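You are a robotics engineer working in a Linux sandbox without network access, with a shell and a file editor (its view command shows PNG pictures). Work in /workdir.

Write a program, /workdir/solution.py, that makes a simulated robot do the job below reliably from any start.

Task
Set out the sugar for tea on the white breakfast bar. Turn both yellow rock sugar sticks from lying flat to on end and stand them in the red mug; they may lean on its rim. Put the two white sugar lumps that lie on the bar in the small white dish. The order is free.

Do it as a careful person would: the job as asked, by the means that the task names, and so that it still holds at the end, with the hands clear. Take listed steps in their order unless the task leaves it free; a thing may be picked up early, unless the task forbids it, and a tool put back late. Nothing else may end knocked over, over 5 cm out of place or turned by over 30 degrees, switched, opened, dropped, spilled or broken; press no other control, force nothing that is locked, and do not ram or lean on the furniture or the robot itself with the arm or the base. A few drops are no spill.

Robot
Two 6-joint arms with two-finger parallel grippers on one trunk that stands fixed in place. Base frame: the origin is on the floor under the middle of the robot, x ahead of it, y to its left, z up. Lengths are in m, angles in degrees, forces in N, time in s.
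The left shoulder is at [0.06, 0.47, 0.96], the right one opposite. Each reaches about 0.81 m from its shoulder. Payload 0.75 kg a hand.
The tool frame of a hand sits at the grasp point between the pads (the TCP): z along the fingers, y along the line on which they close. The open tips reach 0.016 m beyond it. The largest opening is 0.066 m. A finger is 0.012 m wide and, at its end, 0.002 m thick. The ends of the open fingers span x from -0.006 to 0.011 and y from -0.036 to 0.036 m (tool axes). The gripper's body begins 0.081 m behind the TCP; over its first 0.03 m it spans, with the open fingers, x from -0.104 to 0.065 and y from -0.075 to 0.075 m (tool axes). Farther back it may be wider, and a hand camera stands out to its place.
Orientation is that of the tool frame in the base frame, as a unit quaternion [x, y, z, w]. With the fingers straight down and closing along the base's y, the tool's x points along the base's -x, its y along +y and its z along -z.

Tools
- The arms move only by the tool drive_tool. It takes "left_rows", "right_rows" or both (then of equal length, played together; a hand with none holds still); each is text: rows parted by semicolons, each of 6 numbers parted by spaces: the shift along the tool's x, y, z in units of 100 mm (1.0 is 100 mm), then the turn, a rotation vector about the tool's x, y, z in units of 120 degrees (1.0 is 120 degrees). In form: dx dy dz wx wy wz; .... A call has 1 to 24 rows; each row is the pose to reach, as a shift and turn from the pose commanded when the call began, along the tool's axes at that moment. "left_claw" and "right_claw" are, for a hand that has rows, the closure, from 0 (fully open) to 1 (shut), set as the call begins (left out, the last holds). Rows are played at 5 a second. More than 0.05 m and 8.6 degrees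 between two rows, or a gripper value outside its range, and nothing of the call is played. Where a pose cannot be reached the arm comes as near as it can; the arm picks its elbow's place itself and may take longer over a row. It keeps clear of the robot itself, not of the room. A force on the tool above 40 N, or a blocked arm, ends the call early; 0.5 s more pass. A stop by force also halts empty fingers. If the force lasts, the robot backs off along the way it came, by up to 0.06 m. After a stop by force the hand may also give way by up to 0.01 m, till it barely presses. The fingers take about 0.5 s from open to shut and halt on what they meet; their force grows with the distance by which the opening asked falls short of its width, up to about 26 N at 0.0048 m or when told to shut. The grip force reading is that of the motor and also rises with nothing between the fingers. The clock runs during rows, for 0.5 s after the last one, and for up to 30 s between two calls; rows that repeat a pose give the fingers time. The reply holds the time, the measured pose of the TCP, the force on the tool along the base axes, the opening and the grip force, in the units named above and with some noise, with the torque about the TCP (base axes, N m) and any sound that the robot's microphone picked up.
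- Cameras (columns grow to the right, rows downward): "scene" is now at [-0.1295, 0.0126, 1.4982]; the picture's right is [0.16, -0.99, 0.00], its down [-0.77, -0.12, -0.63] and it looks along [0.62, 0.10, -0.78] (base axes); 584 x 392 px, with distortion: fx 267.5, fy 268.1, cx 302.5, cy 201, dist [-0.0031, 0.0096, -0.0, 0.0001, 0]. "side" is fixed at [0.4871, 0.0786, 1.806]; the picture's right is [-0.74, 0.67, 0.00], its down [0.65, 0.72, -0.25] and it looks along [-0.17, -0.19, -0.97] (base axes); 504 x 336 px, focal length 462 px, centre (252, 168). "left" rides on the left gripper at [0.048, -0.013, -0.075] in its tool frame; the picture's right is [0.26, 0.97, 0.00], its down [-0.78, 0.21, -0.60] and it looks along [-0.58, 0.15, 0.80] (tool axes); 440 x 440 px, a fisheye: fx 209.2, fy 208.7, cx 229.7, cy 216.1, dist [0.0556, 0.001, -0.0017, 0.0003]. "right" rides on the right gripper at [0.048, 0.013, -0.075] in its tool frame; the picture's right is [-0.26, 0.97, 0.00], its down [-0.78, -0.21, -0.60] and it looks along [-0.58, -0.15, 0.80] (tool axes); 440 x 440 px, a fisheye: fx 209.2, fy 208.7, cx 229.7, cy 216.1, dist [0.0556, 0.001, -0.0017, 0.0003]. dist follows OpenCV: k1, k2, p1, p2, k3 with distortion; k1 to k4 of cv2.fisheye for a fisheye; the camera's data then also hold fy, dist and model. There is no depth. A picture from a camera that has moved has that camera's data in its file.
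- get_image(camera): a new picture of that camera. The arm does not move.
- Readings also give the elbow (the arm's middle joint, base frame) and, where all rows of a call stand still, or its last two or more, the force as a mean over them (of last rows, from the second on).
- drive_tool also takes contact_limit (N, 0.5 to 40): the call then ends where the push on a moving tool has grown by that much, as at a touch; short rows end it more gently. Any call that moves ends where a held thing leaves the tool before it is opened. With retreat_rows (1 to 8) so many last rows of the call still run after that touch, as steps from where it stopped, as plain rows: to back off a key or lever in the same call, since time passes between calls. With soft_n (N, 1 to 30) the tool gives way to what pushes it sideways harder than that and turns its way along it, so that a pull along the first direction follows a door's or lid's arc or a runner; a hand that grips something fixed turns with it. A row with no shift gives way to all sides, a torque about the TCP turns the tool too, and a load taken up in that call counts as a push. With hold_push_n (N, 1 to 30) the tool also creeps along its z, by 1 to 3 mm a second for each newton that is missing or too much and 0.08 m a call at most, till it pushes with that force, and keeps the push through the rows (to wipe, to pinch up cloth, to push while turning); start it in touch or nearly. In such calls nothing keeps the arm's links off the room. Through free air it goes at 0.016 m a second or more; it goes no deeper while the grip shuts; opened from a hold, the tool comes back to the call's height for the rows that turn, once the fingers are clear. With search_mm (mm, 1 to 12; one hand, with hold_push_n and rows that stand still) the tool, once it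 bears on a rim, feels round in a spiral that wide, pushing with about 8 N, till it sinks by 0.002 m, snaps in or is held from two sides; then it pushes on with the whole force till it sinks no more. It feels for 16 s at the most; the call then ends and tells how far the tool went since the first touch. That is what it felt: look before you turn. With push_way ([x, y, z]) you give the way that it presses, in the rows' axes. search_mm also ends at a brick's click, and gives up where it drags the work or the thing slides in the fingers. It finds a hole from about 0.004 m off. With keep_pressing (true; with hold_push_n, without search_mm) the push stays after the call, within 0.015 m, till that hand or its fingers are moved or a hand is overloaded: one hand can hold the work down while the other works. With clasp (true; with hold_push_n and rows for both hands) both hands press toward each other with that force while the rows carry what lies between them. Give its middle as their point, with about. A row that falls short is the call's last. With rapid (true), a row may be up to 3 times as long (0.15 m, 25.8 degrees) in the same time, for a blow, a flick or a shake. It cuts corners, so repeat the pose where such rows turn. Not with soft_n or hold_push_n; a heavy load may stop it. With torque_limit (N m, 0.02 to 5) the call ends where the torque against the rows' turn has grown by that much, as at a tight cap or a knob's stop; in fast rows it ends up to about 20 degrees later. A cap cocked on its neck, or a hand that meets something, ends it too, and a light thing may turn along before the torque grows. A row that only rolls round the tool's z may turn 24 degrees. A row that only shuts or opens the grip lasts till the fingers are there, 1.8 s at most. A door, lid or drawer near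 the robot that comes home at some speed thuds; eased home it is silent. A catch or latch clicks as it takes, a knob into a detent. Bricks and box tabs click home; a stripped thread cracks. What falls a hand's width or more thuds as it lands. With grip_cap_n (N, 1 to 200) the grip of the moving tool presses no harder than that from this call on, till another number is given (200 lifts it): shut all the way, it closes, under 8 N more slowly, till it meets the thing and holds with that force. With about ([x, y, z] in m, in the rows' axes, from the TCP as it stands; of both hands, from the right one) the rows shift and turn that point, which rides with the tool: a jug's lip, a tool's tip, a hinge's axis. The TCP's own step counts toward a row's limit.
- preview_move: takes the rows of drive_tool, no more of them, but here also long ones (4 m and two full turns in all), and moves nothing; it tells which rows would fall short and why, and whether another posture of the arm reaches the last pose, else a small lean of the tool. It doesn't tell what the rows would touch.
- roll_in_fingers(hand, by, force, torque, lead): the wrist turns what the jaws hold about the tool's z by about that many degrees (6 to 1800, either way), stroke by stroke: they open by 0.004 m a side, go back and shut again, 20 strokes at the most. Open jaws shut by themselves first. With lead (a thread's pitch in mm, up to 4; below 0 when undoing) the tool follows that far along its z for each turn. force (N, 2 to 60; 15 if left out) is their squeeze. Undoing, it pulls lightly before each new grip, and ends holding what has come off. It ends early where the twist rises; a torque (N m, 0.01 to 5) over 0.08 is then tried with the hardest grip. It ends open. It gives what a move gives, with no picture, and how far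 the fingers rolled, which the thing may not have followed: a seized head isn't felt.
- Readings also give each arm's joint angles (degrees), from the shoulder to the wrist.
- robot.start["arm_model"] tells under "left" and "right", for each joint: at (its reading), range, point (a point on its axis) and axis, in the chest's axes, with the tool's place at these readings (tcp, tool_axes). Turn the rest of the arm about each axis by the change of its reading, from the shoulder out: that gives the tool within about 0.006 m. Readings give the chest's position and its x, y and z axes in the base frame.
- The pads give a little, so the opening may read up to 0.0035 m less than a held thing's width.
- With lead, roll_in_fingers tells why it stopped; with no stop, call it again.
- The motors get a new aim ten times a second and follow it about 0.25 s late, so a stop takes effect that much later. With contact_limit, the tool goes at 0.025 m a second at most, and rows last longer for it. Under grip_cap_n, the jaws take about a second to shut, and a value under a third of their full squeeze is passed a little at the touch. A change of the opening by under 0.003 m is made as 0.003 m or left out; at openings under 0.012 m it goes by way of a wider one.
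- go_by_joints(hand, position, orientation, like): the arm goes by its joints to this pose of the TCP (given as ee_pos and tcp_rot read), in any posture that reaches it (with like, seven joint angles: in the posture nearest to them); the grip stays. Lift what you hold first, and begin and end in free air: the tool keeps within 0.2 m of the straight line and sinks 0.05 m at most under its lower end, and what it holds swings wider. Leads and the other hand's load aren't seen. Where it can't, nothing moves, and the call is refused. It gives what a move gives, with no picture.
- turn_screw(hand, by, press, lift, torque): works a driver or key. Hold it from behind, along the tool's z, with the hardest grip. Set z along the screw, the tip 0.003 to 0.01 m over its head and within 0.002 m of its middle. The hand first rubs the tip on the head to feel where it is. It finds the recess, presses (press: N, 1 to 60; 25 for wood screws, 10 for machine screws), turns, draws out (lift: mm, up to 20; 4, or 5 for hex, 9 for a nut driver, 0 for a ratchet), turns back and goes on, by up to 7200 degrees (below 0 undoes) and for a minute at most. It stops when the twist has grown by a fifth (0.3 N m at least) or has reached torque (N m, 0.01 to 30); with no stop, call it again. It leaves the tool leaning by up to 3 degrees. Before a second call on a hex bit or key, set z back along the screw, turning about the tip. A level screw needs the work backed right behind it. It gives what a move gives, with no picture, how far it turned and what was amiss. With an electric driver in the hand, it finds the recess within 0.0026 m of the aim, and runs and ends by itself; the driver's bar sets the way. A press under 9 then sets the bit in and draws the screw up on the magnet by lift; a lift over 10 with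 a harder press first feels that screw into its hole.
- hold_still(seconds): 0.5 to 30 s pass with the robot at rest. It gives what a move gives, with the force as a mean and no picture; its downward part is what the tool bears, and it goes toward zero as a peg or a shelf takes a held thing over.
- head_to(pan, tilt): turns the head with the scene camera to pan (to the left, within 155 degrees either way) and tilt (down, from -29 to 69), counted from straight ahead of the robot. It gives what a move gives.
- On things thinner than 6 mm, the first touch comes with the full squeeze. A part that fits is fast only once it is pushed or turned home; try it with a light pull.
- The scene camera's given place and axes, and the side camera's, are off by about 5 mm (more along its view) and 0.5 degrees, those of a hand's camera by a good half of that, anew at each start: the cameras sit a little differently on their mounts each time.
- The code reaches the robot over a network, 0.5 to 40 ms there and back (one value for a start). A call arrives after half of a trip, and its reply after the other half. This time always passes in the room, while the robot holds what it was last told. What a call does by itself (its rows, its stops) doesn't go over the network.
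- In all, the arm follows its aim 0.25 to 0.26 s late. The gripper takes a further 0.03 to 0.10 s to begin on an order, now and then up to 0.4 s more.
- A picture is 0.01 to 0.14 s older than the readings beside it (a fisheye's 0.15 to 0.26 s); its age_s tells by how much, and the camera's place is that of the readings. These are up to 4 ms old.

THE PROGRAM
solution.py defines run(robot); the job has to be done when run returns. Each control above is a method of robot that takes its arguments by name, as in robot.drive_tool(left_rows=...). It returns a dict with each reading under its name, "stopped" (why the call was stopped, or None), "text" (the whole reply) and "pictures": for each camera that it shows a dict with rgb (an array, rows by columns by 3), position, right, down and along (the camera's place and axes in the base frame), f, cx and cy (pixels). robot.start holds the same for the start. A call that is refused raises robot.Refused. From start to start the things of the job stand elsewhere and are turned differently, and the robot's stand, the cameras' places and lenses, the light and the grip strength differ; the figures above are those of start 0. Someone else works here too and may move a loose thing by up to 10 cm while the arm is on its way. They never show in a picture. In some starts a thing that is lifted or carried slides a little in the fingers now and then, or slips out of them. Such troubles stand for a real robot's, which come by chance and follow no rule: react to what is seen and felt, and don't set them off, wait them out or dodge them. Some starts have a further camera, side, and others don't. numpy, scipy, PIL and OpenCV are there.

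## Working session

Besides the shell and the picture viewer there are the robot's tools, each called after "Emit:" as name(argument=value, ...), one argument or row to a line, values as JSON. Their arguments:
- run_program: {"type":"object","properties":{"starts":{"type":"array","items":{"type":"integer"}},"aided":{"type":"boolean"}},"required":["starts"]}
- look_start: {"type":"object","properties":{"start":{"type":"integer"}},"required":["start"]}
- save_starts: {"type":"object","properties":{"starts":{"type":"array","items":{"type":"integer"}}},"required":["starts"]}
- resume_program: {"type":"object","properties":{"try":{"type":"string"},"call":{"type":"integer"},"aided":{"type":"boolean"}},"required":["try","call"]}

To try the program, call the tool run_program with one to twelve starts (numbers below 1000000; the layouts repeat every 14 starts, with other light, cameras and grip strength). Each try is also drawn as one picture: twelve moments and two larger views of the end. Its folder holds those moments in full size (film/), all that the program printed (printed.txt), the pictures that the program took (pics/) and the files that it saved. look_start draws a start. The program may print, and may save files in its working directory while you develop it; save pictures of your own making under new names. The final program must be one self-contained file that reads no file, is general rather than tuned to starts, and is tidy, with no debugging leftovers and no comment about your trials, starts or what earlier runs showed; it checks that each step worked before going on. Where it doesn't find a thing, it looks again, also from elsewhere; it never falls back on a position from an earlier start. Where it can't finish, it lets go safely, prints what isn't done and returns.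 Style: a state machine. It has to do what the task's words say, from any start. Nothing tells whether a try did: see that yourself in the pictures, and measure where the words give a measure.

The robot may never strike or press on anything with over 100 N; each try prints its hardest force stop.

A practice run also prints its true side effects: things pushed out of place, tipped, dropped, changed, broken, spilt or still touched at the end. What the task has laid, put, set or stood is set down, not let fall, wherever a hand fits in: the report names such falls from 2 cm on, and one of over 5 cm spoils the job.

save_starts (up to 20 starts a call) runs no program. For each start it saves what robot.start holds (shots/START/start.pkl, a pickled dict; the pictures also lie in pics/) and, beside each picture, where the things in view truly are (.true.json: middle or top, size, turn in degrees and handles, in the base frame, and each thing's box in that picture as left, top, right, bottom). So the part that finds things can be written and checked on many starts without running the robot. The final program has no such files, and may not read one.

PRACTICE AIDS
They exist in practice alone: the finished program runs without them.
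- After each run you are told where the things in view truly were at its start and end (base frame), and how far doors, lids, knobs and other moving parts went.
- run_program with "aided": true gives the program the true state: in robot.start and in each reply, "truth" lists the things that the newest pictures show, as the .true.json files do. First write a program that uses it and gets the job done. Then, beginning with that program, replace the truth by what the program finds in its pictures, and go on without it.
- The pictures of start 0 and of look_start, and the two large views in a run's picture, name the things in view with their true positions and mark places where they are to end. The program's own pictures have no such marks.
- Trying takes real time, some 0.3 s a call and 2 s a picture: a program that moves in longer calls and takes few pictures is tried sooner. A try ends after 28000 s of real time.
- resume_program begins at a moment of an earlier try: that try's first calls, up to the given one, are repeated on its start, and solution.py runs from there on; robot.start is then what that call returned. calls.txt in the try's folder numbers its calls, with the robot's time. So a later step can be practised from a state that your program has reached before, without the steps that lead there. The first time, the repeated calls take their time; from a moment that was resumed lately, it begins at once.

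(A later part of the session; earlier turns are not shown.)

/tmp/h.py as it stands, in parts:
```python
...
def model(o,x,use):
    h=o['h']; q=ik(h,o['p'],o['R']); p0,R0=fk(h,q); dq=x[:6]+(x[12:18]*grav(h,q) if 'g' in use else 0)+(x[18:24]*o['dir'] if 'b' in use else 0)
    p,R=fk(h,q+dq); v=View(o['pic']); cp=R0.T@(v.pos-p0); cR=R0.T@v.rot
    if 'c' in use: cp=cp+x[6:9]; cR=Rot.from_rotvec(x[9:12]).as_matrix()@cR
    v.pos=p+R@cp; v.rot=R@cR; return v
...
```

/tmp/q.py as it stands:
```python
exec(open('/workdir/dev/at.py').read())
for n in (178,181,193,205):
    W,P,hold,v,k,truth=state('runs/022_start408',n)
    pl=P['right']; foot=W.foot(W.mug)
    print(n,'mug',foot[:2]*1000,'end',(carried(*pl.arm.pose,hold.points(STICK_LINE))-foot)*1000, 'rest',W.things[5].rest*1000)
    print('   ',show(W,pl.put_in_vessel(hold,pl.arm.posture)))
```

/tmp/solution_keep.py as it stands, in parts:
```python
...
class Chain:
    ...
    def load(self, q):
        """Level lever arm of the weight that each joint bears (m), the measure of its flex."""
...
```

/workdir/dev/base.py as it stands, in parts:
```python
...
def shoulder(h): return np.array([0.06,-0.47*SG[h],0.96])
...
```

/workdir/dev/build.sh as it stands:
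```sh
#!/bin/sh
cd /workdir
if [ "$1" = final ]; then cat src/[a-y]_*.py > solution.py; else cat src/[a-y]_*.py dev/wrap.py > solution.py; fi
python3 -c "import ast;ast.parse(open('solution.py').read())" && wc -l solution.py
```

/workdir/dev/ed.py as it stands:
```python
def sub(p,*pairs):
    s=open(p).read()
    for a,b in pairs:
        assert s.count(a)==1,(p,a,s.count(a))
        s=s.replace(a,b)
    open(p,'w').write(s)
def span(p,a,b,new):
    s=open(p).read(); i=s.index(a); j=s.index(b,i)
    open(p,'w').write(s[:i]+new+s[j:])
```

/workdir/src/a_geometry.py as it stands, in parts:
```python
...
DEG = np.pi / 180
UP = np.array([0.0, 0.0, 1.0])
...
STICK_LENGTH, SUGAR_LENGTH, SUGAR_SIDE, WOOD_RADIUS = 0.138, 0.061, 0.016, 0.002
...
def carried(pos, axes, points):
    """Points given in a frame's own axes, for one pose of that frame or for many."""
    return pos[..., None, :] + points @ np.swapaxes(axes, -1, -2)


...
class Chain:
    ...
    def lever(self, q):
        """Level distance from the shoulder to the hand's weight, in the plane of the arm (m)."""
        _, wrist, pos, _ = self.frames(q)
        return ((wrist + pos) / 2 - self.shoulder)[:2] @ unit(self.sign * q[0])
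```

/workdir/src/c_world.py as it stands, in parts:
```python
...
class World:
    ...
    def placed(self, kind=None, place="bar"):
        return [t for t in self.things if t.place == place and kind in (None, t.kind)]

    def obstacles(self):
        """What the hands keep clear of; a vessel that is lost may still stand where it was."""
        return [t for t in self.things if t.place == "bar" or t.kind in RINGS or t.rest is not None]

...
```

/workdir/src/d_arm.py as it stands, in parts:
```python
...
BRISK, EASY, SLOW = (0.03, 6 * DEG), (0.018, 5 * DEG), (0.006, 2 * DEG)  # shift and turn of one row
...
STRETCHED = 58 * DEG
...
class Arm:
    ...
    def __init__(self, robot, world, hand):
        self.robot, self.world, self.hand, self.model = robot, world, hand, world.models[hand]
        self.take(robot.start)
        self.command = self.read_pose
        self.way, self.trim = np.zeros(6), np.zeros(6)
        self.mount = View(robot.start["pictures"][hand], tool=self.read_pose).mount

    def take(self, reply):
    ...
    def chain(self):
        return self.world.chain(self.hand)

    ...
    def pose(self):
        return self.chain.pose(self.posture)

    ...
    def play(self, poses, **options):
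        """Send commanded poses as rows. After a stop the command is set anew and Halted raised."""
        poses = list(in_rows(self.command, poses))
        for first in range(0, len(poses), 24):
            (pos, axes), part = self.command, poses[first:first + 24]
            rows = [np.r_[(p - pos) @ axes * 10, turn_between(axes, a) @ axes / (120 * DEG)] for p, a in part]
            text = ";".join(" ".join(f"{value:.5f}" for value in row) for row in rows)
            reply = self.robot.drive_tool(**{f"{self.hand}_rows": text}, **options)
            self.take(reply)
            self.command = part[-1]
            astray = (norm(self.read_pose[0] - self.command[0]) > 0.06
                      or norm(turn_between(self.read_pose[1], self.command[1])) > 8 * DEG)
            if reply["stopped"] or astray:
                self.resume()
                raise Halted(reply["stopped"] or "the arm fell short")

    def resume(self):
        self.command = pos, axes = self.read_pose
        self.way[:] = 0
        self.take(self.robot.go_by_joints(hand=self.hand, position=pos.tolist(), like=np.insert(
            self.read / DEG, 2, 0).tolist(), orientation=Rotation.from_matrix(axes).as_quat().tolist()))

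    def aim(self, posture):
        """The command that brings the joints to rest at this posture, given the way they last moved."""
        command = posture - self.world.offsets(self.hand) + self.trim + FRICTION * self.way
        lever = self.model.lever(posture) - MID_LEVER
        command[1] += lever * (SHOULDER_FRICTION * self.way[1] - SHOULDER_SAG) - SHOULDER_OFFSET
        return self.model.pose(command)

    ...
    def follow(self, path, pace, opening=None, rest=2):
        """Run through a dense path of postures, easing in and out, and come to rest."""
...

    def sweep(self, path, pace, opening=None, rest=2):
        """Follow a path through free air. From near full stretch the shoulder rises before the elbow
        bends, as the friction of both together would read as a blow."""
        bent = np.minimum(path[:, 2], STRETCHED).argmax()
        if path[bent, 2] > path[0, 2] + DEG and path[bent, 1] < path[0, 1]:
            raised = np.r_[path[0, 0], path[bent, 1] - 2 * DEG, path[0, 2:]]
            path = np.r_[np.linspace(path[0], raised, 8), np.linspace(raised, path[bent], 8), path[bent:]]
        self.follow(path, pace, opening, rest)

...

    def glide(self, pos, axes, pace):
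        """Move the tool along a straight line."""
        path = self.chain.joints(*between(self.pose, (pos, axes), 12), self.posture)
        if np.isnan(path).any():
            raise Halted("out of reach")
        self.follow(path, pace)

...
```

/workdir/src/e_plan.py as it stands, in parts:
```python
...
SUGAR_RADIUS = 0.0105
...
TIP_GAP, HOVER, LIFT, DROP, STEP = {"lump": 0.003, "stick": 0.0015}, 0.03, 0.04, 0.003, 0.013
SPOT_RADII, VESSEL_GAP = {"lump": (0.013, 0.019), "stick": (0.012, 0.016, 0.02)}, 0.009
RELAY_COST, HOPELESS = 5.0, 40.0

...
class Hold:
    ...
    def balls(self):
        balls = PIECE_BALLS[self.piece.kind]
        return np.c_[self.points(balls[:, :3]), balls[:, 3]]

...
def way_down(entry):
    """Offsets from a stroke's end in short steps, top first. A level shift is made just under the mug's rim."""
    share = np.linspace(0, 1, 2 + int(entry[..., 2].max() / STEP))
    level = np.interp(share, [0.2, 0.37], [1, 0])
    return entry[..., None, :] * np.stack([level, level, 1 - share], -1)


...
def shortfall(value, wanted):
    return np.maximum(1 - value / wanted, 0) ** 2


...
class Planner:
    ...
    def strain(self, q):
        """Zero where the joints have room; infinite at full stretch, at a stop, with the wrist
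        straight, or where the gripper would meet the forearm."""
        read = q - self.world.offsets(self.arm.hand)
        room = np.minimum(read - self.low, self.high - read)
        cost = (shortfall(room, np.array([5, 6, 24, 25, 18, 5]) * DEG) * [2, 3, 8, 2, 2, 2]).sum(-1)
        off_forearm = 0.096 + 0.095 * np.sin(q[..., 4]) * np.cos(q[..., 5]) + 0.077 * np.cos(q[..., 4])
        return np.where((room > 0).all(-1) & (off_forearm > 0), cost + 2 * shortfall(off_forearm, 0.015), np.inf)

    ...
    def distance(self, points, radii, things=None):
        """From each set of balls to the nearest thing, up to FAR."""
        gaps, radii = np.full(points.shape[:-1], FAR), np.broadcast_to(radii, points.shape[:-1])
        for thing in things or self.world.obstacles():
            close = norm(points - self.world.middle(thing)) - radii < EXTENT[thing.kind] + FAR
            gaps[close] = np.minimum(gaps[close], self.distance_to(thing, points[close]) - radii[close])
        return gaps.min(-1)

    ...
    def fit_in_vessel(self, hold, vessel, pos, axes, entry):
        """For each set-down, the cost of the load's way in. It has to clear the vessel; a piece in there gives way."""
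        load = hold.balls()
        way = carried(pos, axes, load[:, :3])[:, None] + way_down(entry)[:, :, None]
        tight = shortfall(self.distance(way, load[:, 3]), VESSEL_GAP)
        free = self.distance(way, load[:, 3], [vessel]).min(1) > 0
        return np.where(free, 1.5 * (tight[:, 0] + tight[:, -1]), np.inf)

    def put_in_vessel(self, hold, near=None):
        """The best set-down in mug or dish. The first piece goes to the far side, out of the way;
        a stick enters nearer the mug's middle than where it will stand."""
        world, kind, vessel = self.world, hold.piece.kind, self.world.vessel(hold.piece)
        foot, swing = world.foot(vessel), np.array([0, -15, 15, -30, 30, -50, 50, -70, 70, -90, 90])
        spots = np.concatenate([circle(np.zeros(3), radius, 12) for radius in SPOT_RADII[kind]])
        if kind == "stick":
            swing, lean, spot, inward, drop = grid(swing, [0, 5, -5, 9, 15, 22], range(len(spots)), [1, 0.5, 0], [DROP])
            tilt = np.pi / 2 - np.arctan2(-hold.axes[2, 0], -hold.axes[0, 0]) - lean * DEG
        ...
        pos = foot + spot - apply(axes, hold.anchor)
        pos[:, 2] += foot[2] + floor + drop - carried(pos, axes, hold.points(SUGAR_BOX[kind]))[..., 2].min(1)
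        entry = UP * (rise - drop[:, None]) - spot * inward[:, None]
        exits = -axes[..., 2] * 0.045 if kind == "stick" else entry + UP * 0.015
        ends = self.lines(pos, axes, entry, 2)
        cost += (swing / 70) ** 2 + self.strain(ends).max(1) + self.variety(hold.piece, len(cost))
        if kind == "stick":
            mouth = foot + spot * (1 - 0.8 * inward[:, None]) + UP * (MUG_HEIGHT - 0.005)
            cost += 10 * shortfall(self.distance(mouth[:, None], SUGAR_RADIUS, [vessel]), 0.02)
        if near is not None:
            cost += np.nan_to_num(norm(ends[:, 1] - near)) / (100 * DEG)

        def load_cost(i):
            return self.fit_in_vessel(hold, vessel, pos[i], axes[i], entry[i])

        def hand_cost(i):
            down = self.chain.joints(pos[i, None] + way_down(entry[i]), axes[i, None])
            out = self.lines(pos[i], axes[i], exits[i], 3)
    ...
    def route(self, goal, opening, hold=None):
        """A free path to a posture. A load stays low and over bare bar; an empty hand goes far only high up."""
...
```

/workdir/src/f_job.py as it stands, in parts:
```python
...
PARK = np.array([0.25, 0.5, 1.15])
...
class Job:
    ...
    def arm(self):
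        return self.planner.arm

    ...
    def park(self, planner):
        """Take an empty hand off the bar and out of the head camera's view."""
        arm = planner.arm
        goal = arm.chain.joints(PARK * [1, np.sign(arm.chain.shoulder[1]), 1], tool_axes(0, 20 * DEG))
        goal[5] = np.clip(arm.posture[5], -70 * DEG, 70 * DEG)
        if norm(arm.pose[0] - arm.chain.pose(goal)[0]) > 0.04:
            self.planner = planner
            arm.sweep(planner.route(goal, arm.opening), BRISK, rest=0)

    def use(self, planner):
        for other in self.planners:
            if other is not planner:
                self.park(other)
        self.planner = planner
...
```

```bash
cd /workdir; cat > /tmp/e.py <<'EOF'
import sys; sys.path.insert(0,'/workdir/dev')
from ed import *
sub('/workdir/src/d_arm.py',
("""                self.resume()
                raise Halted""","""                self.command = self.read_pose
                self.jump(self.read_pose, self.read)
                raise Halted"""))
span('/workdir/src/d_arm.py','    def resume(self):','    def aim(self','''    def jump(self, pose, read):
        """Go by the joints to a pose as it is read, in the posture nearest to these readings."""
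        reply = self.robot.go_by_joints(
            hand=self.hand, position=pose[0].tolist(), orientation=Rotation.from_matrix(pose[1]).as_quat().tolist(),
            like=np.insert(read / DEG, 2, 0).tolist())
        self.take(reply)
        self.command, self.way = self.read_pose if reply["stopped"] else pose, np.zeros(6)

''')
span('/workdir/src/d_arm.py','    def sweep(self','    def glide(self','''    def raise_by(self, turn, pace):
        """Raise the arm at the shoulder. The elbow bears the same way, so that their frictions cancel."""
        self.way[1:3] = -1
        self.follow(np.linspace(self.posture, self.posture - [0, turn, min(turn / 4, DEG), 0, 0, 0], 8), pace, rest=0)

    def sweep(self, path, pace, opening=None, rest=2):
        """Follow a path through free air. From near full stretch the shoulder rises before the elbow
        bends, as the friction of both together would read as a blow."""
        bent = np.minimum(path[:, 2], STRETCHED).argmax()
        if path[bent, 2] > path[0, 2] + DEG and path[bent, 1] < path[0, 1]:
            self.raise_by(path[0, 1] - path[bent, 1] + 2 * DEG, pace)
            self.way[1:3] = 1
            path = np.r_[np.linspace(self.posture, path[bent], 8), path[bent:]]
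        self.follow(path, pace, opening, rest)

    def lift(self, height):
        self.raise_by(height / max(self.chain.lever(self.posture), 0.25), EASY)

''')
sub('/workdir/src/f_job.py',
("""            self.planner = planner
            arm.sweep(planner.route(goal, arm.opening), BRISK, rest=0)
""","""            self.planner = planner
            try:
                arm.sweep(planner.route(goal, arm.opening), BRISK, rest=0)
            except NoWay:
                arm.lift(max(PARK[2] + 0.05 - arm.pose[0][2], 0.02))
                arm.jump(arm.model.pose(goal), goal)
"""))
sub('/workdir/src/e_plan.py',
("""        cost = (shortfall(room, np.array([5, 6, 24, 25, 18, 5]) * DEG) * [2, 3, 8, 2, 2, 2]).sum(-1)
""","""        cost = shortfall(room, np.array([5, 6, 26, 25, 18, 5]) * DEG) ** [1, 1, 2, 1, 1, 1] @ [2, 3, 60, 2, 2, 2]
"""),
("""SPOT_RADII, VESSEL_GAP = {"lump": (0.013, 0.019), "stick": (0.012, 0.016, 0.02)}, 0.009
""","""SPOT_RADII = {"lump": (0.006, 0.013, 0.019), "stick": (0.012, 0.016, 0.02)}
VESSEL_GAP, MATE_GAP = 0.009, {"lump": 0.009, "stick": 0.022}  # room wanted from the vessel and from a piece in it
"""),
("""        tight = shortfall(self.distance(way, load[:, 3]), VESSEL_GAP)
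        free = self.distance(way, load[:, 3], [vessel]).min(1) > 0
        return np.where(free, 1.5 * (tight[:, 0] + tight[:, -1]), np.inf)
""","""        mates = [piece for piece in self.world.obstacles() if piece.kind == kind and piece.rest is not None]
        wall, mate = (self.distance(way, load[:, 3], things) for things in ([vessel], mates))
        cost = 1.5 * (shortfall(np.minimum(wall, mate)[:, 0], VESSEL_GAP) + shortfall(wall[:, -1], VESSEL_GAP))
        return np.where(wall.min(1) > 0, cost + 3 * shortfall(mate[:, -1], MATE_GAP[kind]), np.inf)
"""),
("""        load = hold.balls()
        way = carried""","""        load, kind = hold.balls(), hold.piece.kind
        way = carried"""),
("for thing in things or self.world.obstacles():","for thing in self.world.obstacles() if things is None else things:"))
EOF
python3 /tmp/e.py; dev/build.sh; export OMP_NUM_THREADS=1; python3 /tmp/q.py | grep cost;  (python3 dev/t_plan2.py 0 1 2 3 4 5 6 > /tmp/a.txt 2>&1 &) ; python3 dev/t_plan2.py 7 8 23 10 11 12 13 > /tmp/b.txt 2>&1; sleep 20; cat /tmp/a.txt /tmp/b.txt | cut -c1-200
```

```text
2143 solution.py
    cost 2.8 spot [-13.9   7.9] entry [-0.  0.] tilt 95 heading -20 lean 0
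    cost 2.9 spot [-13.8   8. ] entry [0. 0.] tilt 91 heading -20 lean 0
    cost 1.8 spot [-13.9   7.9] entry [-0.  0.] tilt 87 heading -20 lean 0
    cost 1.8 spot [-8.1 13.8] entry [ 0. -0.] tilt 87 heading -20 lean 0
start 0 mug [ 48.7 -23.9] dish [49.1  9.1]
   lump [40.5 -7.8] 27 left True cost 1.2 (put 0.2) pick tilt 30 q [57, 43, 56, 4, 51, -8] | put tilt 20 q [41, 36, 65, 0, 59, 0] 1.0s
   lump [39.5  2.3] 10 left True cost 1.2 (put 0.7) pick tilt 20 q [50, 32, 74, 12, 58, -35] | put tilt 10 q [41, 38, 60, 0, 72, 0] 5.1s
   stick [ 42.2 -16. ] -180 right True cost 1.5 (put 1.2) pick tilt 30 q [59, 10, 113, -36, 47, -98] | put tilt 60 q [15, 5, 113, 76, 38, -98] 1.7s
   stick [ 39.8 -11.5] -1 right True cost 3.8 (put 2.1) pick tilt  0 q [41, 41, 55, 0, 84, 42] | put tilt 90 q [2, 21, 114, 100, 80, -136] 1.8s
start 1 mug [ 67.5 -13.2] dish [69.7  8.7]
   lump [45.3 14.1] 79 left True cost 9.9 (put 9.3) pick tilt 20 q [44, 23, 88, -14, 53, 40] | put tilt 60 q [31, 55, 46, 0, 20, 0] 8.7s
   lump [47.5  6. ] 172 left True cost 10.0 (put 9.5) pick tilt 20 q [49, 39, 61, -14, 65, 45] | put tilt 55 q [31, 51, 49, 0, 25, 0] 12.3s
   stick [ 53.5 -13.1] -178 right True cost 1.7 (put 1.3) pick tilt 25 q [47, 25, 87, -22, 52, -124] | put tilt 65 q [23, 41, 60, 51, 25, -58] 2.4s
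   stick [46.6 -2.5] 4 right False cost 9.4 (put 7.5) pick tilt 20 q [53, 44, 52, -16, 71, -127] | put tilt 20 q [51, 41, 58, -19, 89, -68] 3.4s
   stick [ 44. -12.] -60 right True cost 2.1 (put 1.9) pick tilt 30 q [23, 35, 72, 30, 79, 75] | put tilt 60 q [24, 35, 67, 42, 26, -49] 3.7s
start 2 mug [ 62.3 -14.5] dish [58.3  4.8]
   lump [ 52.8 -14. ] -124 right True cost 7.5 (put 7.0) pick tilt 20 q [32, 34, 70, 9, 58, -27] | put tilt 55 q [45, 55, 42, 0, 28, 0] 2.3s
   lump [39.  11.5] 122 left True cost 3.5 (put 3.4) pick tilt 10 q [46, 23, 87, 2, 60, -13] | put tilt 45 q [32, 50, 48, 34, 49, -51] 5.1s
   stick [ 47.8 -19.4] 81 right True cost 4.0 (put 1.7) pick tilt  0 q [39, 44, 49, 0, 86, -42] | put tilt 90 q [48, 50, 59, -97, 70, 111] 0.6s
   stick [ 41.7 -11.5] -196 right True cost 1.9 (put 1.6) pick tilt 35 q [67, 24, 93, -39, 64, -79] | put tilt 55 q [23, 27, 77, 40, 29, -49] 4.5s
start 3 mug [ 59.4 -22. ] dish [57.3  4.8]
   lump [43.9  7.3] -174 left True cost 1.1 (put 0.9) pick tilt 10 q [44, 37, 63, 7, 72, -42] | put tilt 40 q [39, 43, 58, 0, 39, 0] 1.2s
   lump [46.   0.5] -82 left True cost 4.6 (put 3.4) pick tilt 20 q [45, 44, 51, 13, 68, 140] | put tilt 30 q [39, 43, 53, 0, 54, 0] 6.1s
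   stick [ 46.9 -26.5] 69 right False cost 6.7 (put 6.5) pick tilt 10 q [28, 26, 82, 7, 65, -44] | put tilt 10 q [31, 28, 79, 10, 73, -92] 3.5s
   stick [ 48. -24.] 120 right True cost 1.4 (put 1.2) pick tilt 30 q [49, 35, 72, -28, 84, -65] | put tilt 60 q [36, 23, 87, -66, 38, 84] 1.4s
   stick [ 38.5 -15.5] -82 right True cost 1.9 (put 1.7) pick tilt 30 q [22, 12, 110, 36, 56, 84] | put tilt 60 q [38, 19, 94, -69, 39, 89] 5.2s
start 4 mug [ 59.5 -33. ] dish [ 52.6 -13.3]
   lump [ 27.1 -10.9] 41 right True cost 0.5 (put 0.4) pick tilt  0 q [60, 17, 96, 0, 67, 19] | put tilt 20 q [36, 36, 65, 0, 59, 0] 2.7s
   lump [30.4 -2. ] -9 right True cost 1.0 (put 1.0) pick tilt  0 q [62, 35, 66, 0, 79, -19] | put tilt 10 q [36, 38, 60, 0, 72, 0] 4.1s
   stick [ 38.6 -26. ] -16 right True cost 3.4 (put 1.7) pick tilt  0 q [26, 20, 91, 0, 69, 42] | put tilt 90 q [-8, 33, 92, 100, 76, -126] 1.0s
   stick [ 31.6 -18.2] 88 right True cost 1.7 (put 1.7) pick tilt 25 q [60, 37, 67, -12, 98, -28] | put tilt 65 q [3, 13, 106, 86, 37, -105] 4.9s
start 5 mug [ 46.9 -30.4] dish [57.5 -8.4]
   lump [36.7 -2.7] 175 right True cost 0.8 (put 0.6) pick tilt 10 q [53, 34, 68, 6, 69, -33] | put tilt 30 q [37, 45, 51, 0, 54, 0] 3.5s
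   lump [35.5 -9.8] -44 right True cost 3.1 (put 3.1) pick tilt  0 q [52, 27, 79, 0, 73, 6] | put tilt 30 q [37, 38, 62, 0, 49, 0] 6.9s
   stick [ 44.3 -20.8] -196 right True cost 1.5 (put 1.2) pick tilt 30 q [56, 12, 109, -36, 54, -88] | put tilt 60 q [4, -1, 121, 77, 42, -103] 2.1s
   stick [ 28.2 -18.6] -87 right True cost 1.9 (put 1.7) pick tilt 30 q [25, -8, 135, 39, 48, 87] | put tilt 60 q [5, -7, 127, 79, 40, -103] 6.0s
start 6 mug [ 52.3 -33.4] dish [47.  -0.4]
   lump [ 37.8 -17.5] 141 right True cost 0.6 (put 0.5) pick tilt 10 q [42, 14, 101, 2, 55, -10] | put tilt 30 q [49, 39, 62, 0, 49, 0] 0.8s
   lump [38.7 -0.8] -1 right True cost 1.8 (put 1.4) pick tilt 10 q [58, 43, 52, -9, 80, 60] | put tilt 20 q [49, 41, 56, 0, 64, 0] 3.6s
   stick [ 31.9 -25.6] -25 right True cost 3.4 (put 1.7) pick tilt  0 q [30, 9, 108, 0, 63, 55] | put tilt 90 q [-10, 24, 109, 100, 80, -134] 1.1s
   stick [43.7 -8.5] -26 right True cost 7.3 (put 2.8) pick tilt 10 q [41, 45, 49, -9, 81, 63] | put tilt 100 q [-8, 24, 116, 108, 88, -142] 1.2s
start 7 mug [ 51. -26.] dish [52.9  1.6]
   lump [41.5 11. ] -163 left True cost 0.8 (put 0.7) pick tilt 10 q [44, 27, 80, 5, 64, -31] | put tilt 35 q [44, 44, 55, 0, 46, 0] 1.2s
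   lump [46.5 11.4] -115 left True cost 3.1 (put 3.1) pick tilt  0 q [41, 42, 54, 0, 84, 16] | put tilt 30 q [44, 41, 58, 0, 51, 0] 4.4s
   stick [ 48.7 -17.8] -186 right True cost 1.6 (put 1.2) pick tilt 30 q [51, 16, 104, -34, 48, -103] | put tilt 60 q [12, 7, 110, 76, 38, -97] 1.5s
   stick [ 50.6 -11.7] 15 right False cost 7.9 (put 7.2) pick tilt 10 q [40, 41, 56, -4, 74, 26] | put tilt 10 q [42, 35, 66, -6, 87, 142] 3.9s
   stick [ 44. -16.] -100 right True cost 4.0 (put 1.7) pick tilt 35 q [17, 8, 117, 45, 44, 91] | put tilt 55 q [38, 1, 110, -60, 40, 81] 1.7s
start 8 mug [ 48.1 -34.6] dish [49.9 -2.5]
   lump [27.2 -7.2] -61 right True cost 0.6 (put 0.5) pick tilt 10 q [64, 17, 95, -7, 59, 38] | put tilt 30 q [45, 40, 60, 0, 50, 0] 1.2s
   lump [ 35.6 -13.8] 39 right True cost 1.4 (put 1.4) pick tilt  0 q [48, 22, 88, 0, 70, 9] | put tilt 20 q [45, 42, 54, 0, 65, 0] 3.2s
   stick [ 37.9 -26.1] 17 right True cost 1.5 (put 1.2) pick tilt 20 q [29, 40, 61, 4, 99, 11] | put tilt 70 q [-4, -1, 126, 95, 47, -119] 1.0s
   stick [ 42.8 -17.6] -180 right True cost 2.0 (put 1.7) pick tilt 30 q [57, 8, 116, -36, 45, -100] | put tilt 60 q [37, -6, 127, -78, 43, 104] 5.6s
start 23 mug [0. 0.] dish [55.  10.1]
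   lump [38.   2.8] 39 left True cost 0.6 (put 0.5) pick tilt 10 q [54, 34, 67, -1, 68, 3] | put tilt 30 q [37, 38, 65, 0, 48, 0] 4.8s
   lump [46.3 18.5] -142 left True cost 1.4 (put 1.4) pick tilt  0 q [35, 31, 73, 0, 76, -17] | put tilt 20 q [37, 39, 59, 0, 62, 0] 1.7s
   stick [ 55.  -27.8] -185 right True cost 1.7 (put 6.5) pick tilt 30 q [33, 12, 110, -30, 38, -121] | put tilt 30 q [35, 15, 104, -28, 39, -126] 2.1s
   stick [ 56. -24.] 180 right True cost 1.7 (put 6.3) pick tilt 30 q [35, 15, 105, -28, 38, -126] | put tilt 30 q [35, 15, 104, -28, 39, -126] 1.9s
   stick [ 56. -24.] 180 right True cost 1.7 (put 6.3) pick tilt 30 q [35, 15, 105, -28, 38, -126] | put tilt 30 q [35, 15, 104, -28, 39, -126] 1.3s
   stick [ 42.  -17.7] -5 right True cost 2.3 (put 6.6) pick tilt 10 q [31, 43, 53, 6, 92, 36] | put tilt 10 q [34, 19, 93, 10, 64, 110] 0.6s
   stick [ 40. -12.] -80 right True cost 1.5 (put 6.3) pick tilt 30 q [25, 18, 101, 35, 58, 87] | put tilt 30 q [25, 17, 101, 35, 58, 88] 1.9s
   stick [ 40. -12.] -80 right True cost 1.5 (put 6.3) pick tilt 30 q [25, 18, 101, 35, 58, 87] | put tilt 30 q [25, 17, 101, 35, 58, 88] 1.6s
start 10 mug [ 51.8 -25.6] dish [61.5 -6.3]
   lump [51.1 -4.8] 71 right True cost 2.4 (put 1.4) pick tilt 30 q [38, 39, 63, 20, 53, -42] | put tilt 45 q [36, 46, 54, 0, 35, 0] 1.2s
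   lump [47.7 13.4] 8 left False cost 11.2 (put 10.6) pick tilt 20 q [33, 30, 77, 17, 61, -56] | put tilt 20 q [50, 40, 58, 4, 62, -11] 10.7s
   lump [44. -0.] -60 right True cost 4.8 (put 4.3) pick tilt 20 q [54, 41, 56, -9, 64, 26] | put tilt 35 q [36, 46, 49, 0, 50, 0] 6.2s
   stick [ 47.8 -16. ] -180 right True cost 1.6 (put 1.2) pick tilt 30 q [52, 15, 106, -34, 46, -107] | put tilt 60 q [37, 8, 110, -76, 37, 97] 1.7s
   stick [41.9 -9.3] -21 right True cost 4.5 (put 2.1) pick tilt  0 q [40, 44, 49, 0, 86, 61] | put tilt 90 q [51, 25, 107, -100, 79, 133] 1.5s
start 11 mug [ 56.3 -34.4] dish [41.5 10.4]
   lump [45.9 -1.6] 130 right True cost 1.2 (put 0.7) pick tilt 20 q [50, 40, 58, -4, 62, 11] | put tilt 40 q [58, 46, 53, 0, 41, 0] 0.4s
   lump [38.8 -1.3] -109 left True cost 2.1 (put 1.6) pick tilt 20 q [60, 39, 61, -14, 65, 46] | put tilt  0 q [47, 35, 63, 0, 81, -48] 7.0s
   stick [ 38.8 -31.9] 78 right True cost 1.3 (put 1.2) pick tilt 30 q [42, 31, 79, -17, 95, -34] | put tilt 60 q [26, 10, 107, -75, 37, 95] 1.7s
   stick [ 45.8 -15.6] -207 right True cost 1.9 (put 1.7) pick tilt 30 q [59, 26, 87, -33, 68, -82] | put tilt 60 q [31, 8, 109, -75, 41, 98] 5.0s
start 12 mug [63.7 -1.1] dish [58.7 12.7]
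   lump [50. 15.] -64 left True cost 0.6 (put 0.5) pick tilt 10 q [34, 35, 66, 5, 70, -31] | put tilt 30 q [33, 41, 58, 0, 51, 0] 0.4s
   lump [38.2 17.5] -106 left True cost 1.4 (put 1.4) pick tilt  0 q [42, 20, 91, 0, 69, 26] | put tilt 20 q [33, 43, 52, 0, 66, 0] 1.6s
   stick [48.2 -4.9] -185 right True cost 2.0 (put 1.6) pick tilt 25 q [59, 34, 71, -25, 65, -107] | put tilt 70 q [32, 47, 52, 58, 24, -64] 2.7s
   stick [44.1  9.1] -144 left True cost 3.0 (put 2.1) pick tilt 10 q [56, 39, 60, -10, 82, -86] | put tilt 80 q [47, 47, 59, -102, 22, 106] 3.7s
start 13 mug [ 53.8 -28.7] dish [48.6  9.8]
   lump [39.2 10.4] -128 left True cost 0.5 (put 0.4) pick tilt  0 q [48, 31, 73, 0, 76, 10] | put tilt 20 q [41, 34, 69, 0, 58, 0] 1.1s
   lump [45.  -0.7] -59 left True cost 1.2 (put 0.7) pick tilt 20 q [50, 43, 53, 4, 64, -10] | put tilt 10 q [41, 36, 64, 0, 71, 0] 2.7s
   stick [ 43.  -26.6] -248 right True cost 1.3 (put 1.2) pick tilt 30 q [50, 29, 82, -26, 85, -55] | put tilt 60 q [6, 10, 106, 74, 40, -96] 1.3s
   stick [ 40.  -10.6] -6 right True cost 3.8 (put 2.1) pick tilt  0 q [41, 42, 54, 0, 84, 47] | put tilt 90 q [46, 25, 108, -100, 79, 133] 1.4s
```

```bash
cd /workdir; cat > /tmp/e.py <<'EOF'
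import sys; sys.path.insert(0,'/workdir/dev')
from ed import *
span('/workdir/src/e_plan.py','        load, kind = hold.balls(), hold.piece.kind','    def put_in_vessel','''        load = hold.balls()
        way = carried(pos, axes, load[:, :3])[:, None] + way_down(entry)[:, :, None]
        tight = shortfall(self.distance(way[:, [0, -1]], load[:, 3]), VESSEL_GAP)
        return np.where(self.distance(way, load[:, 3], [vessel]).min(1) > 0, 1.5 * tight.sum(1), np.inf)

''')
sub('/workdir/src/e_plan.py',
("""VESSEL_GAP, MATE_GAP = 0.009, {"lump": 0.009, "stick": 0.022}  # room wanted from the vessel and from a piece in it
""","""VESSEL_GAP, STICK_GAP = 0.009, 0.022  # room wanted in a vessel, and from the top of the sugar standing there
"""),
("""            cost += 10 * shortfall(self.distance(mouth[:, None], SUGAR_RADIUS, [vessel]), 0.02)
""","""            beside = foot + spot + UP * SUGAR_LENGTH
            cost += 10 * shortfall(self.distance(mouth[:, None], SUGAR_RADIUS, [vessel]), 0.02)
            cost += 3 * shortfall(self.distance(beside[:, None], SUGAR_RADIUS, world.placed(kind, "home")), STICK_GAP)
"""))
EOF
python3 /tmp/e.py; dev/build.sh; awk 'length>120{print FILENAME": "FNR": "length}' src/*.py; export OMP_NUM_THREADS=1; python3 /tmp/q.py | grep cost;  (python3 dev/t_plan2.py 0 1 2 > /tmp/a.txt 2>&1 &) ; python3 dev/t_plan2.py 7 10 12 > /tmp/b.txt 2>&1; sleep 15; cat /tmp/a.txt /tmp/b.txt | cut -c1-200
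```

```text
2143 solution.py
    cost 2.8 spot [-13.9   7.9] entry [-0.  0.] tilt 95 heading -20 lean 0
    cost 2.9 spot [-13.8   8. ] entry [0. 0.] tilt 91 heading -20 lean 0
    cost 1.8 spot [-13.9   7.9] entry [-0.  0.] tilt 87 heading -20 lean 0
    cost 1.8 spot [-8.1 13.8] entry [ 0. -0.] tilt 87 heading -20 lean 0
start 0 mug [ 48.7 -23.9] dish [49.1  9.1]
   lump [40.5 -7.8] 27 left True cost 1.2 (put 0.2) pick tilt 30 q [57, 43, 56, 4, 51, -8] | put tilt 20 q [41, 36, 65, 0, 59, 0] 1.1s
   lump [39.5  2.3] 10 left True cost 1.0 (put 0.5) pick tilt 20 q [50, 32, 74, 12, 58, -35] | put tilt 10 q [41, 38, 60, 0, 72, 0] 4.0s
   stick [ 42.2 -16. ] -180 right True cost 1.5 (put 1.2) pick tilt 30 q [59, 10, 113, -36, 47, -98] | put tilt 60 q [15, 5, 113, 76, 38, -98] 1.8s
   stick [ 39.8 -11.5] -1 right True cost 3.8 (put 2.1) pick tilt  0 q [41, 41, 55, 0, 84, 42] | put tilt 90 q [2, 21, 114, 100, 80, -136] 0.9s
start 1 mug [ 67.5 -13.2] dish [69.7  8.7]
   lump [45.3 14.1] 79 left True cost 9.9 (put 9.3) pick tilt 20 q [44, 23, 88, -14, 53, 40] | put tilt 60 q [31, 55, 46, 0, 20, 0] 8.4s
   lump [47.5  6. ] 172 left True cost 9.9 (put 9.3) pick tilt 20 q [49, 39, 61, -14, 65, 45] | put tilt 55 q [31, 51, 49, 0, 25, 0] 12.0s
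   stick [ 53.5 -13.1] -178 right True cost 1.7 (put 1.3) pick tilt 25 q [47, 25, 87, -22, 52, -124] | put tilt 65 q [23, 41, 60, 51, 25, -58] 1.7s
   stick [46.6 -2.5] 4 right False cost 9.4 (put 7.5) pick tilt 20 q [53, 44, 52, -16, 71, -127] | put tilt 20 q [51, 41, 58, -19, 89, -68] 2.4s
   stick [ 44. -12.] -60 right True cost 2.1 (put 1.9) pick tilt 30 q [23, 35, 72, 30, 79, 75] | put tilt 60 q [24, 35, 67, 42, 26, -49] 2.2s
start 2 mug [ 62.3 -14.5] dish [58.3  4.8]
   lump [ 52.8 -14. ] -124 right True cost 7.5 (put 7.0) pick tilt 20 q [32, 34, 70, 9, 58, -27] | put tilt 55 q [45, 55, 42, 0, 28, 0] 2.4s
   lump [39.  11.5] 122 left True cost 3.5 (put 3.3) pick tilt 10 q [46, 23, 87, 2, 60, -13] | put tilt 45 q [32, 50, 48, 34, 49, -51] 6.5s
   stick [ 47.8 -19.4] 81 right True cost 4.0 (put 1.7) pick tilt  0 q [39, 44, 49, 0, 86, -42] | put tilt 90 q [48, 50, 59, -97, 70, 111] 0.8s
   stick [ 41.7 -11.5] -196 right True cost 1.9 (put 1.6) pick tilt 35 q [67, 24, 93, -39, 64, -79] | put tilt 55 q [23, 27, 77, 40, 29, -49] 2.7s
start 7 mug [ 51. -26.] dish [52.9  1.6]
   lump [41.5 11. ] -163 left True cost 0.8 (put 0.7) pick tilt 10 q [44, 27, 80, 5, 64, -31] | put tilt 35 q [44, 44, 55, 0, 46, 0] 0.8s
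   lump [46.5 11.4] -115 left True cost 2.6 (put 2.6) pick tilt  0 q [41, 42, 54, 0, 84, 16] | put tilt 30 q [44, 42, 55, 0, 52, 0] 4.2s
   stick [ 48.7 -17.8] -186 right True cost 1.6 (put 1.2) pick tilt 30 q [51, 16, 104, -34, 48, -103] | put tilt 60 q [12, 7, 110, 76, 38, -97] 1.4s
   stick [ 50.6 -11.7] 15 right False cost 7.9 (put 7.2) pick tilt 10 q [40, 41, 56, -4, 74, 26] | put tilt 10 q [42, 35, 66, -6, 87, 142] 2.1s
   stick [ 44. -16.] -100 right True cost 4.0 (put 1.7) pick tilt 35 q [17, 8, 117, 45, 44, 91] | put tilt 55 q [38, 1, 110, -60, 40, 81] 0.6s
start 10 mug [ 51.8 -25.6] dish [61.5 -6.3]
   lump [51.1 -4.8] 71 right True cost 2.4 (put 1.4) pick tilt 30 q [38, 39, 63, 20, 53, -42] | put tilt 45 q [36, 46, 54, 0, 35, 0] 1.1s
   lump [47.7 13.4] 8 left False cost 11.0 (put 10.4) pick tilt 20 q [33, 30, 77, 17, 61, -56] | put tilt 20 q [50, 40, 58, 4, 62, -11] 11.8s
   lump [44. -0.] -60 right True cost 4.6 (put 4.1) pick tilt 20 q [54, 41, 56, -9, 64, 26] | put tilt 40 q [36, 44, 55, 0, 41, 0] 6.3s
   stick [ 47.8 -16. ] -180 right True cost 1.6 (put 1.2) pick tilt 30 q [52, 15, 106, -34, 46, -107] | put tilt 60 q [37, 8, 110, -76, 37, 97] 1.6s
   stick [41.9 -9.3] -21 right True cost 4.5 (put 2.1) pick tilt  0 q [40, 44, 49, 0, 86, 61] | put tilt 90 q [51, 25, 107, -100, 79, 133] 1.0s
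start 12 mug [63.7 -1.1] dish [58.7 12.7]
   lump [50. 15.] -64 left True cost 0.6 (put 0.5) pick tilt 10 q [34, 35, 66, 5, 70, -31] | put tilt 30 q [33, 41, 58, 0, 51, 0] 0.5s
   lump [38.2 17.5] -106 left True cost 1.4 (put 1.3) pick tilt  0 q [42, 20, 91, 0, 69, 26] | put tilt 20 q [33, 43, 52, 0, 66, 0] 1.6s
   stick [48.2 -4.9] -185 right True cost 2.0 (put 1.6) pick tilt 25 q [59, 34, 71, -25, 65, -107] | put tilt 70 q [32, 47, 52, 58, 24, -64] 3.1s
   stick [44.1  9.1] -144 left True cost 3.0 (put 2.1) pick tilt 10 q [56, 39, 60, -10, 82, -86] | put tilt 80 q [47, 47, 59, -102, 22, 106] 3.8s
```

```bash
cd /workdir && ls && wc -l src/*.py solution.py && cat dev/build.sh
```

```text
dev
old
pics
runs
shots
solution.py
src
start0
   168 src/a_geometry.py
   508 src/b_vision.py
   398 src/c_world.py
   171 src/d_arm.py
   456 src/e_plan.py
   379 src/f_job.py
  2143 solution.py
  4223 total
#!/bin/sh
cd /workdir
if [ "$1" = final ]; then cat src/[a-y]_*.py > solution.py; else cat src/[a-y]_*.py dev/wrap.py > solution.py; fi
python3 -c "import ast;ast.parse(open('solution.py').read())" && wc -l solution.py
```

Emit:
run_program(
  starts=[421],
  aided=true,
)

```text
start 421: the program ran to its end; ended at 404 s after 196 calls; force stops 0; side effects: none; picture: runs/023_start421/film.png
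truly, at the start (base frame, m): rock sugar stick middle [0.497, -0.132, 0.903], turned -88.0 degrees; mug top [0.675, -0.133, 0.901], turned -105.0 degrees; rock sugar stick middle [0.504, -0.022, 0.903], turned 94.0 degrees; sugar lump middle [0.453, 0.141, 0.902], turned 79.0 degrees; ground walnut dish middle [0.697, 0.087, 0.911], turned -6.0 degrees; sugar lump middle [0.475, 0.06, 0.902], turned 172.0 degrees
truly, at the end (base frame, m): rock sugar stick middle [0.689, -0.135, 0.97], turned 134.0 degrees; mug top [0.675, -0.133, 0.901], turned -105.0 degrees; rock sugar stick middle [0.654, -0.138, 0.97], turned 104.0 degrees; sugar lump middle [0.714, 0.078, 0.906], turned 59.0 degrees; ground walnut dish middle [0.697, 0.087, 0.911], turned -6.0 degrees; sugar lump middle [0.695, 0.088, 0.906], turned 149.0 degrees
Done: both sticks stand in the mug and both lumps lie in the
```

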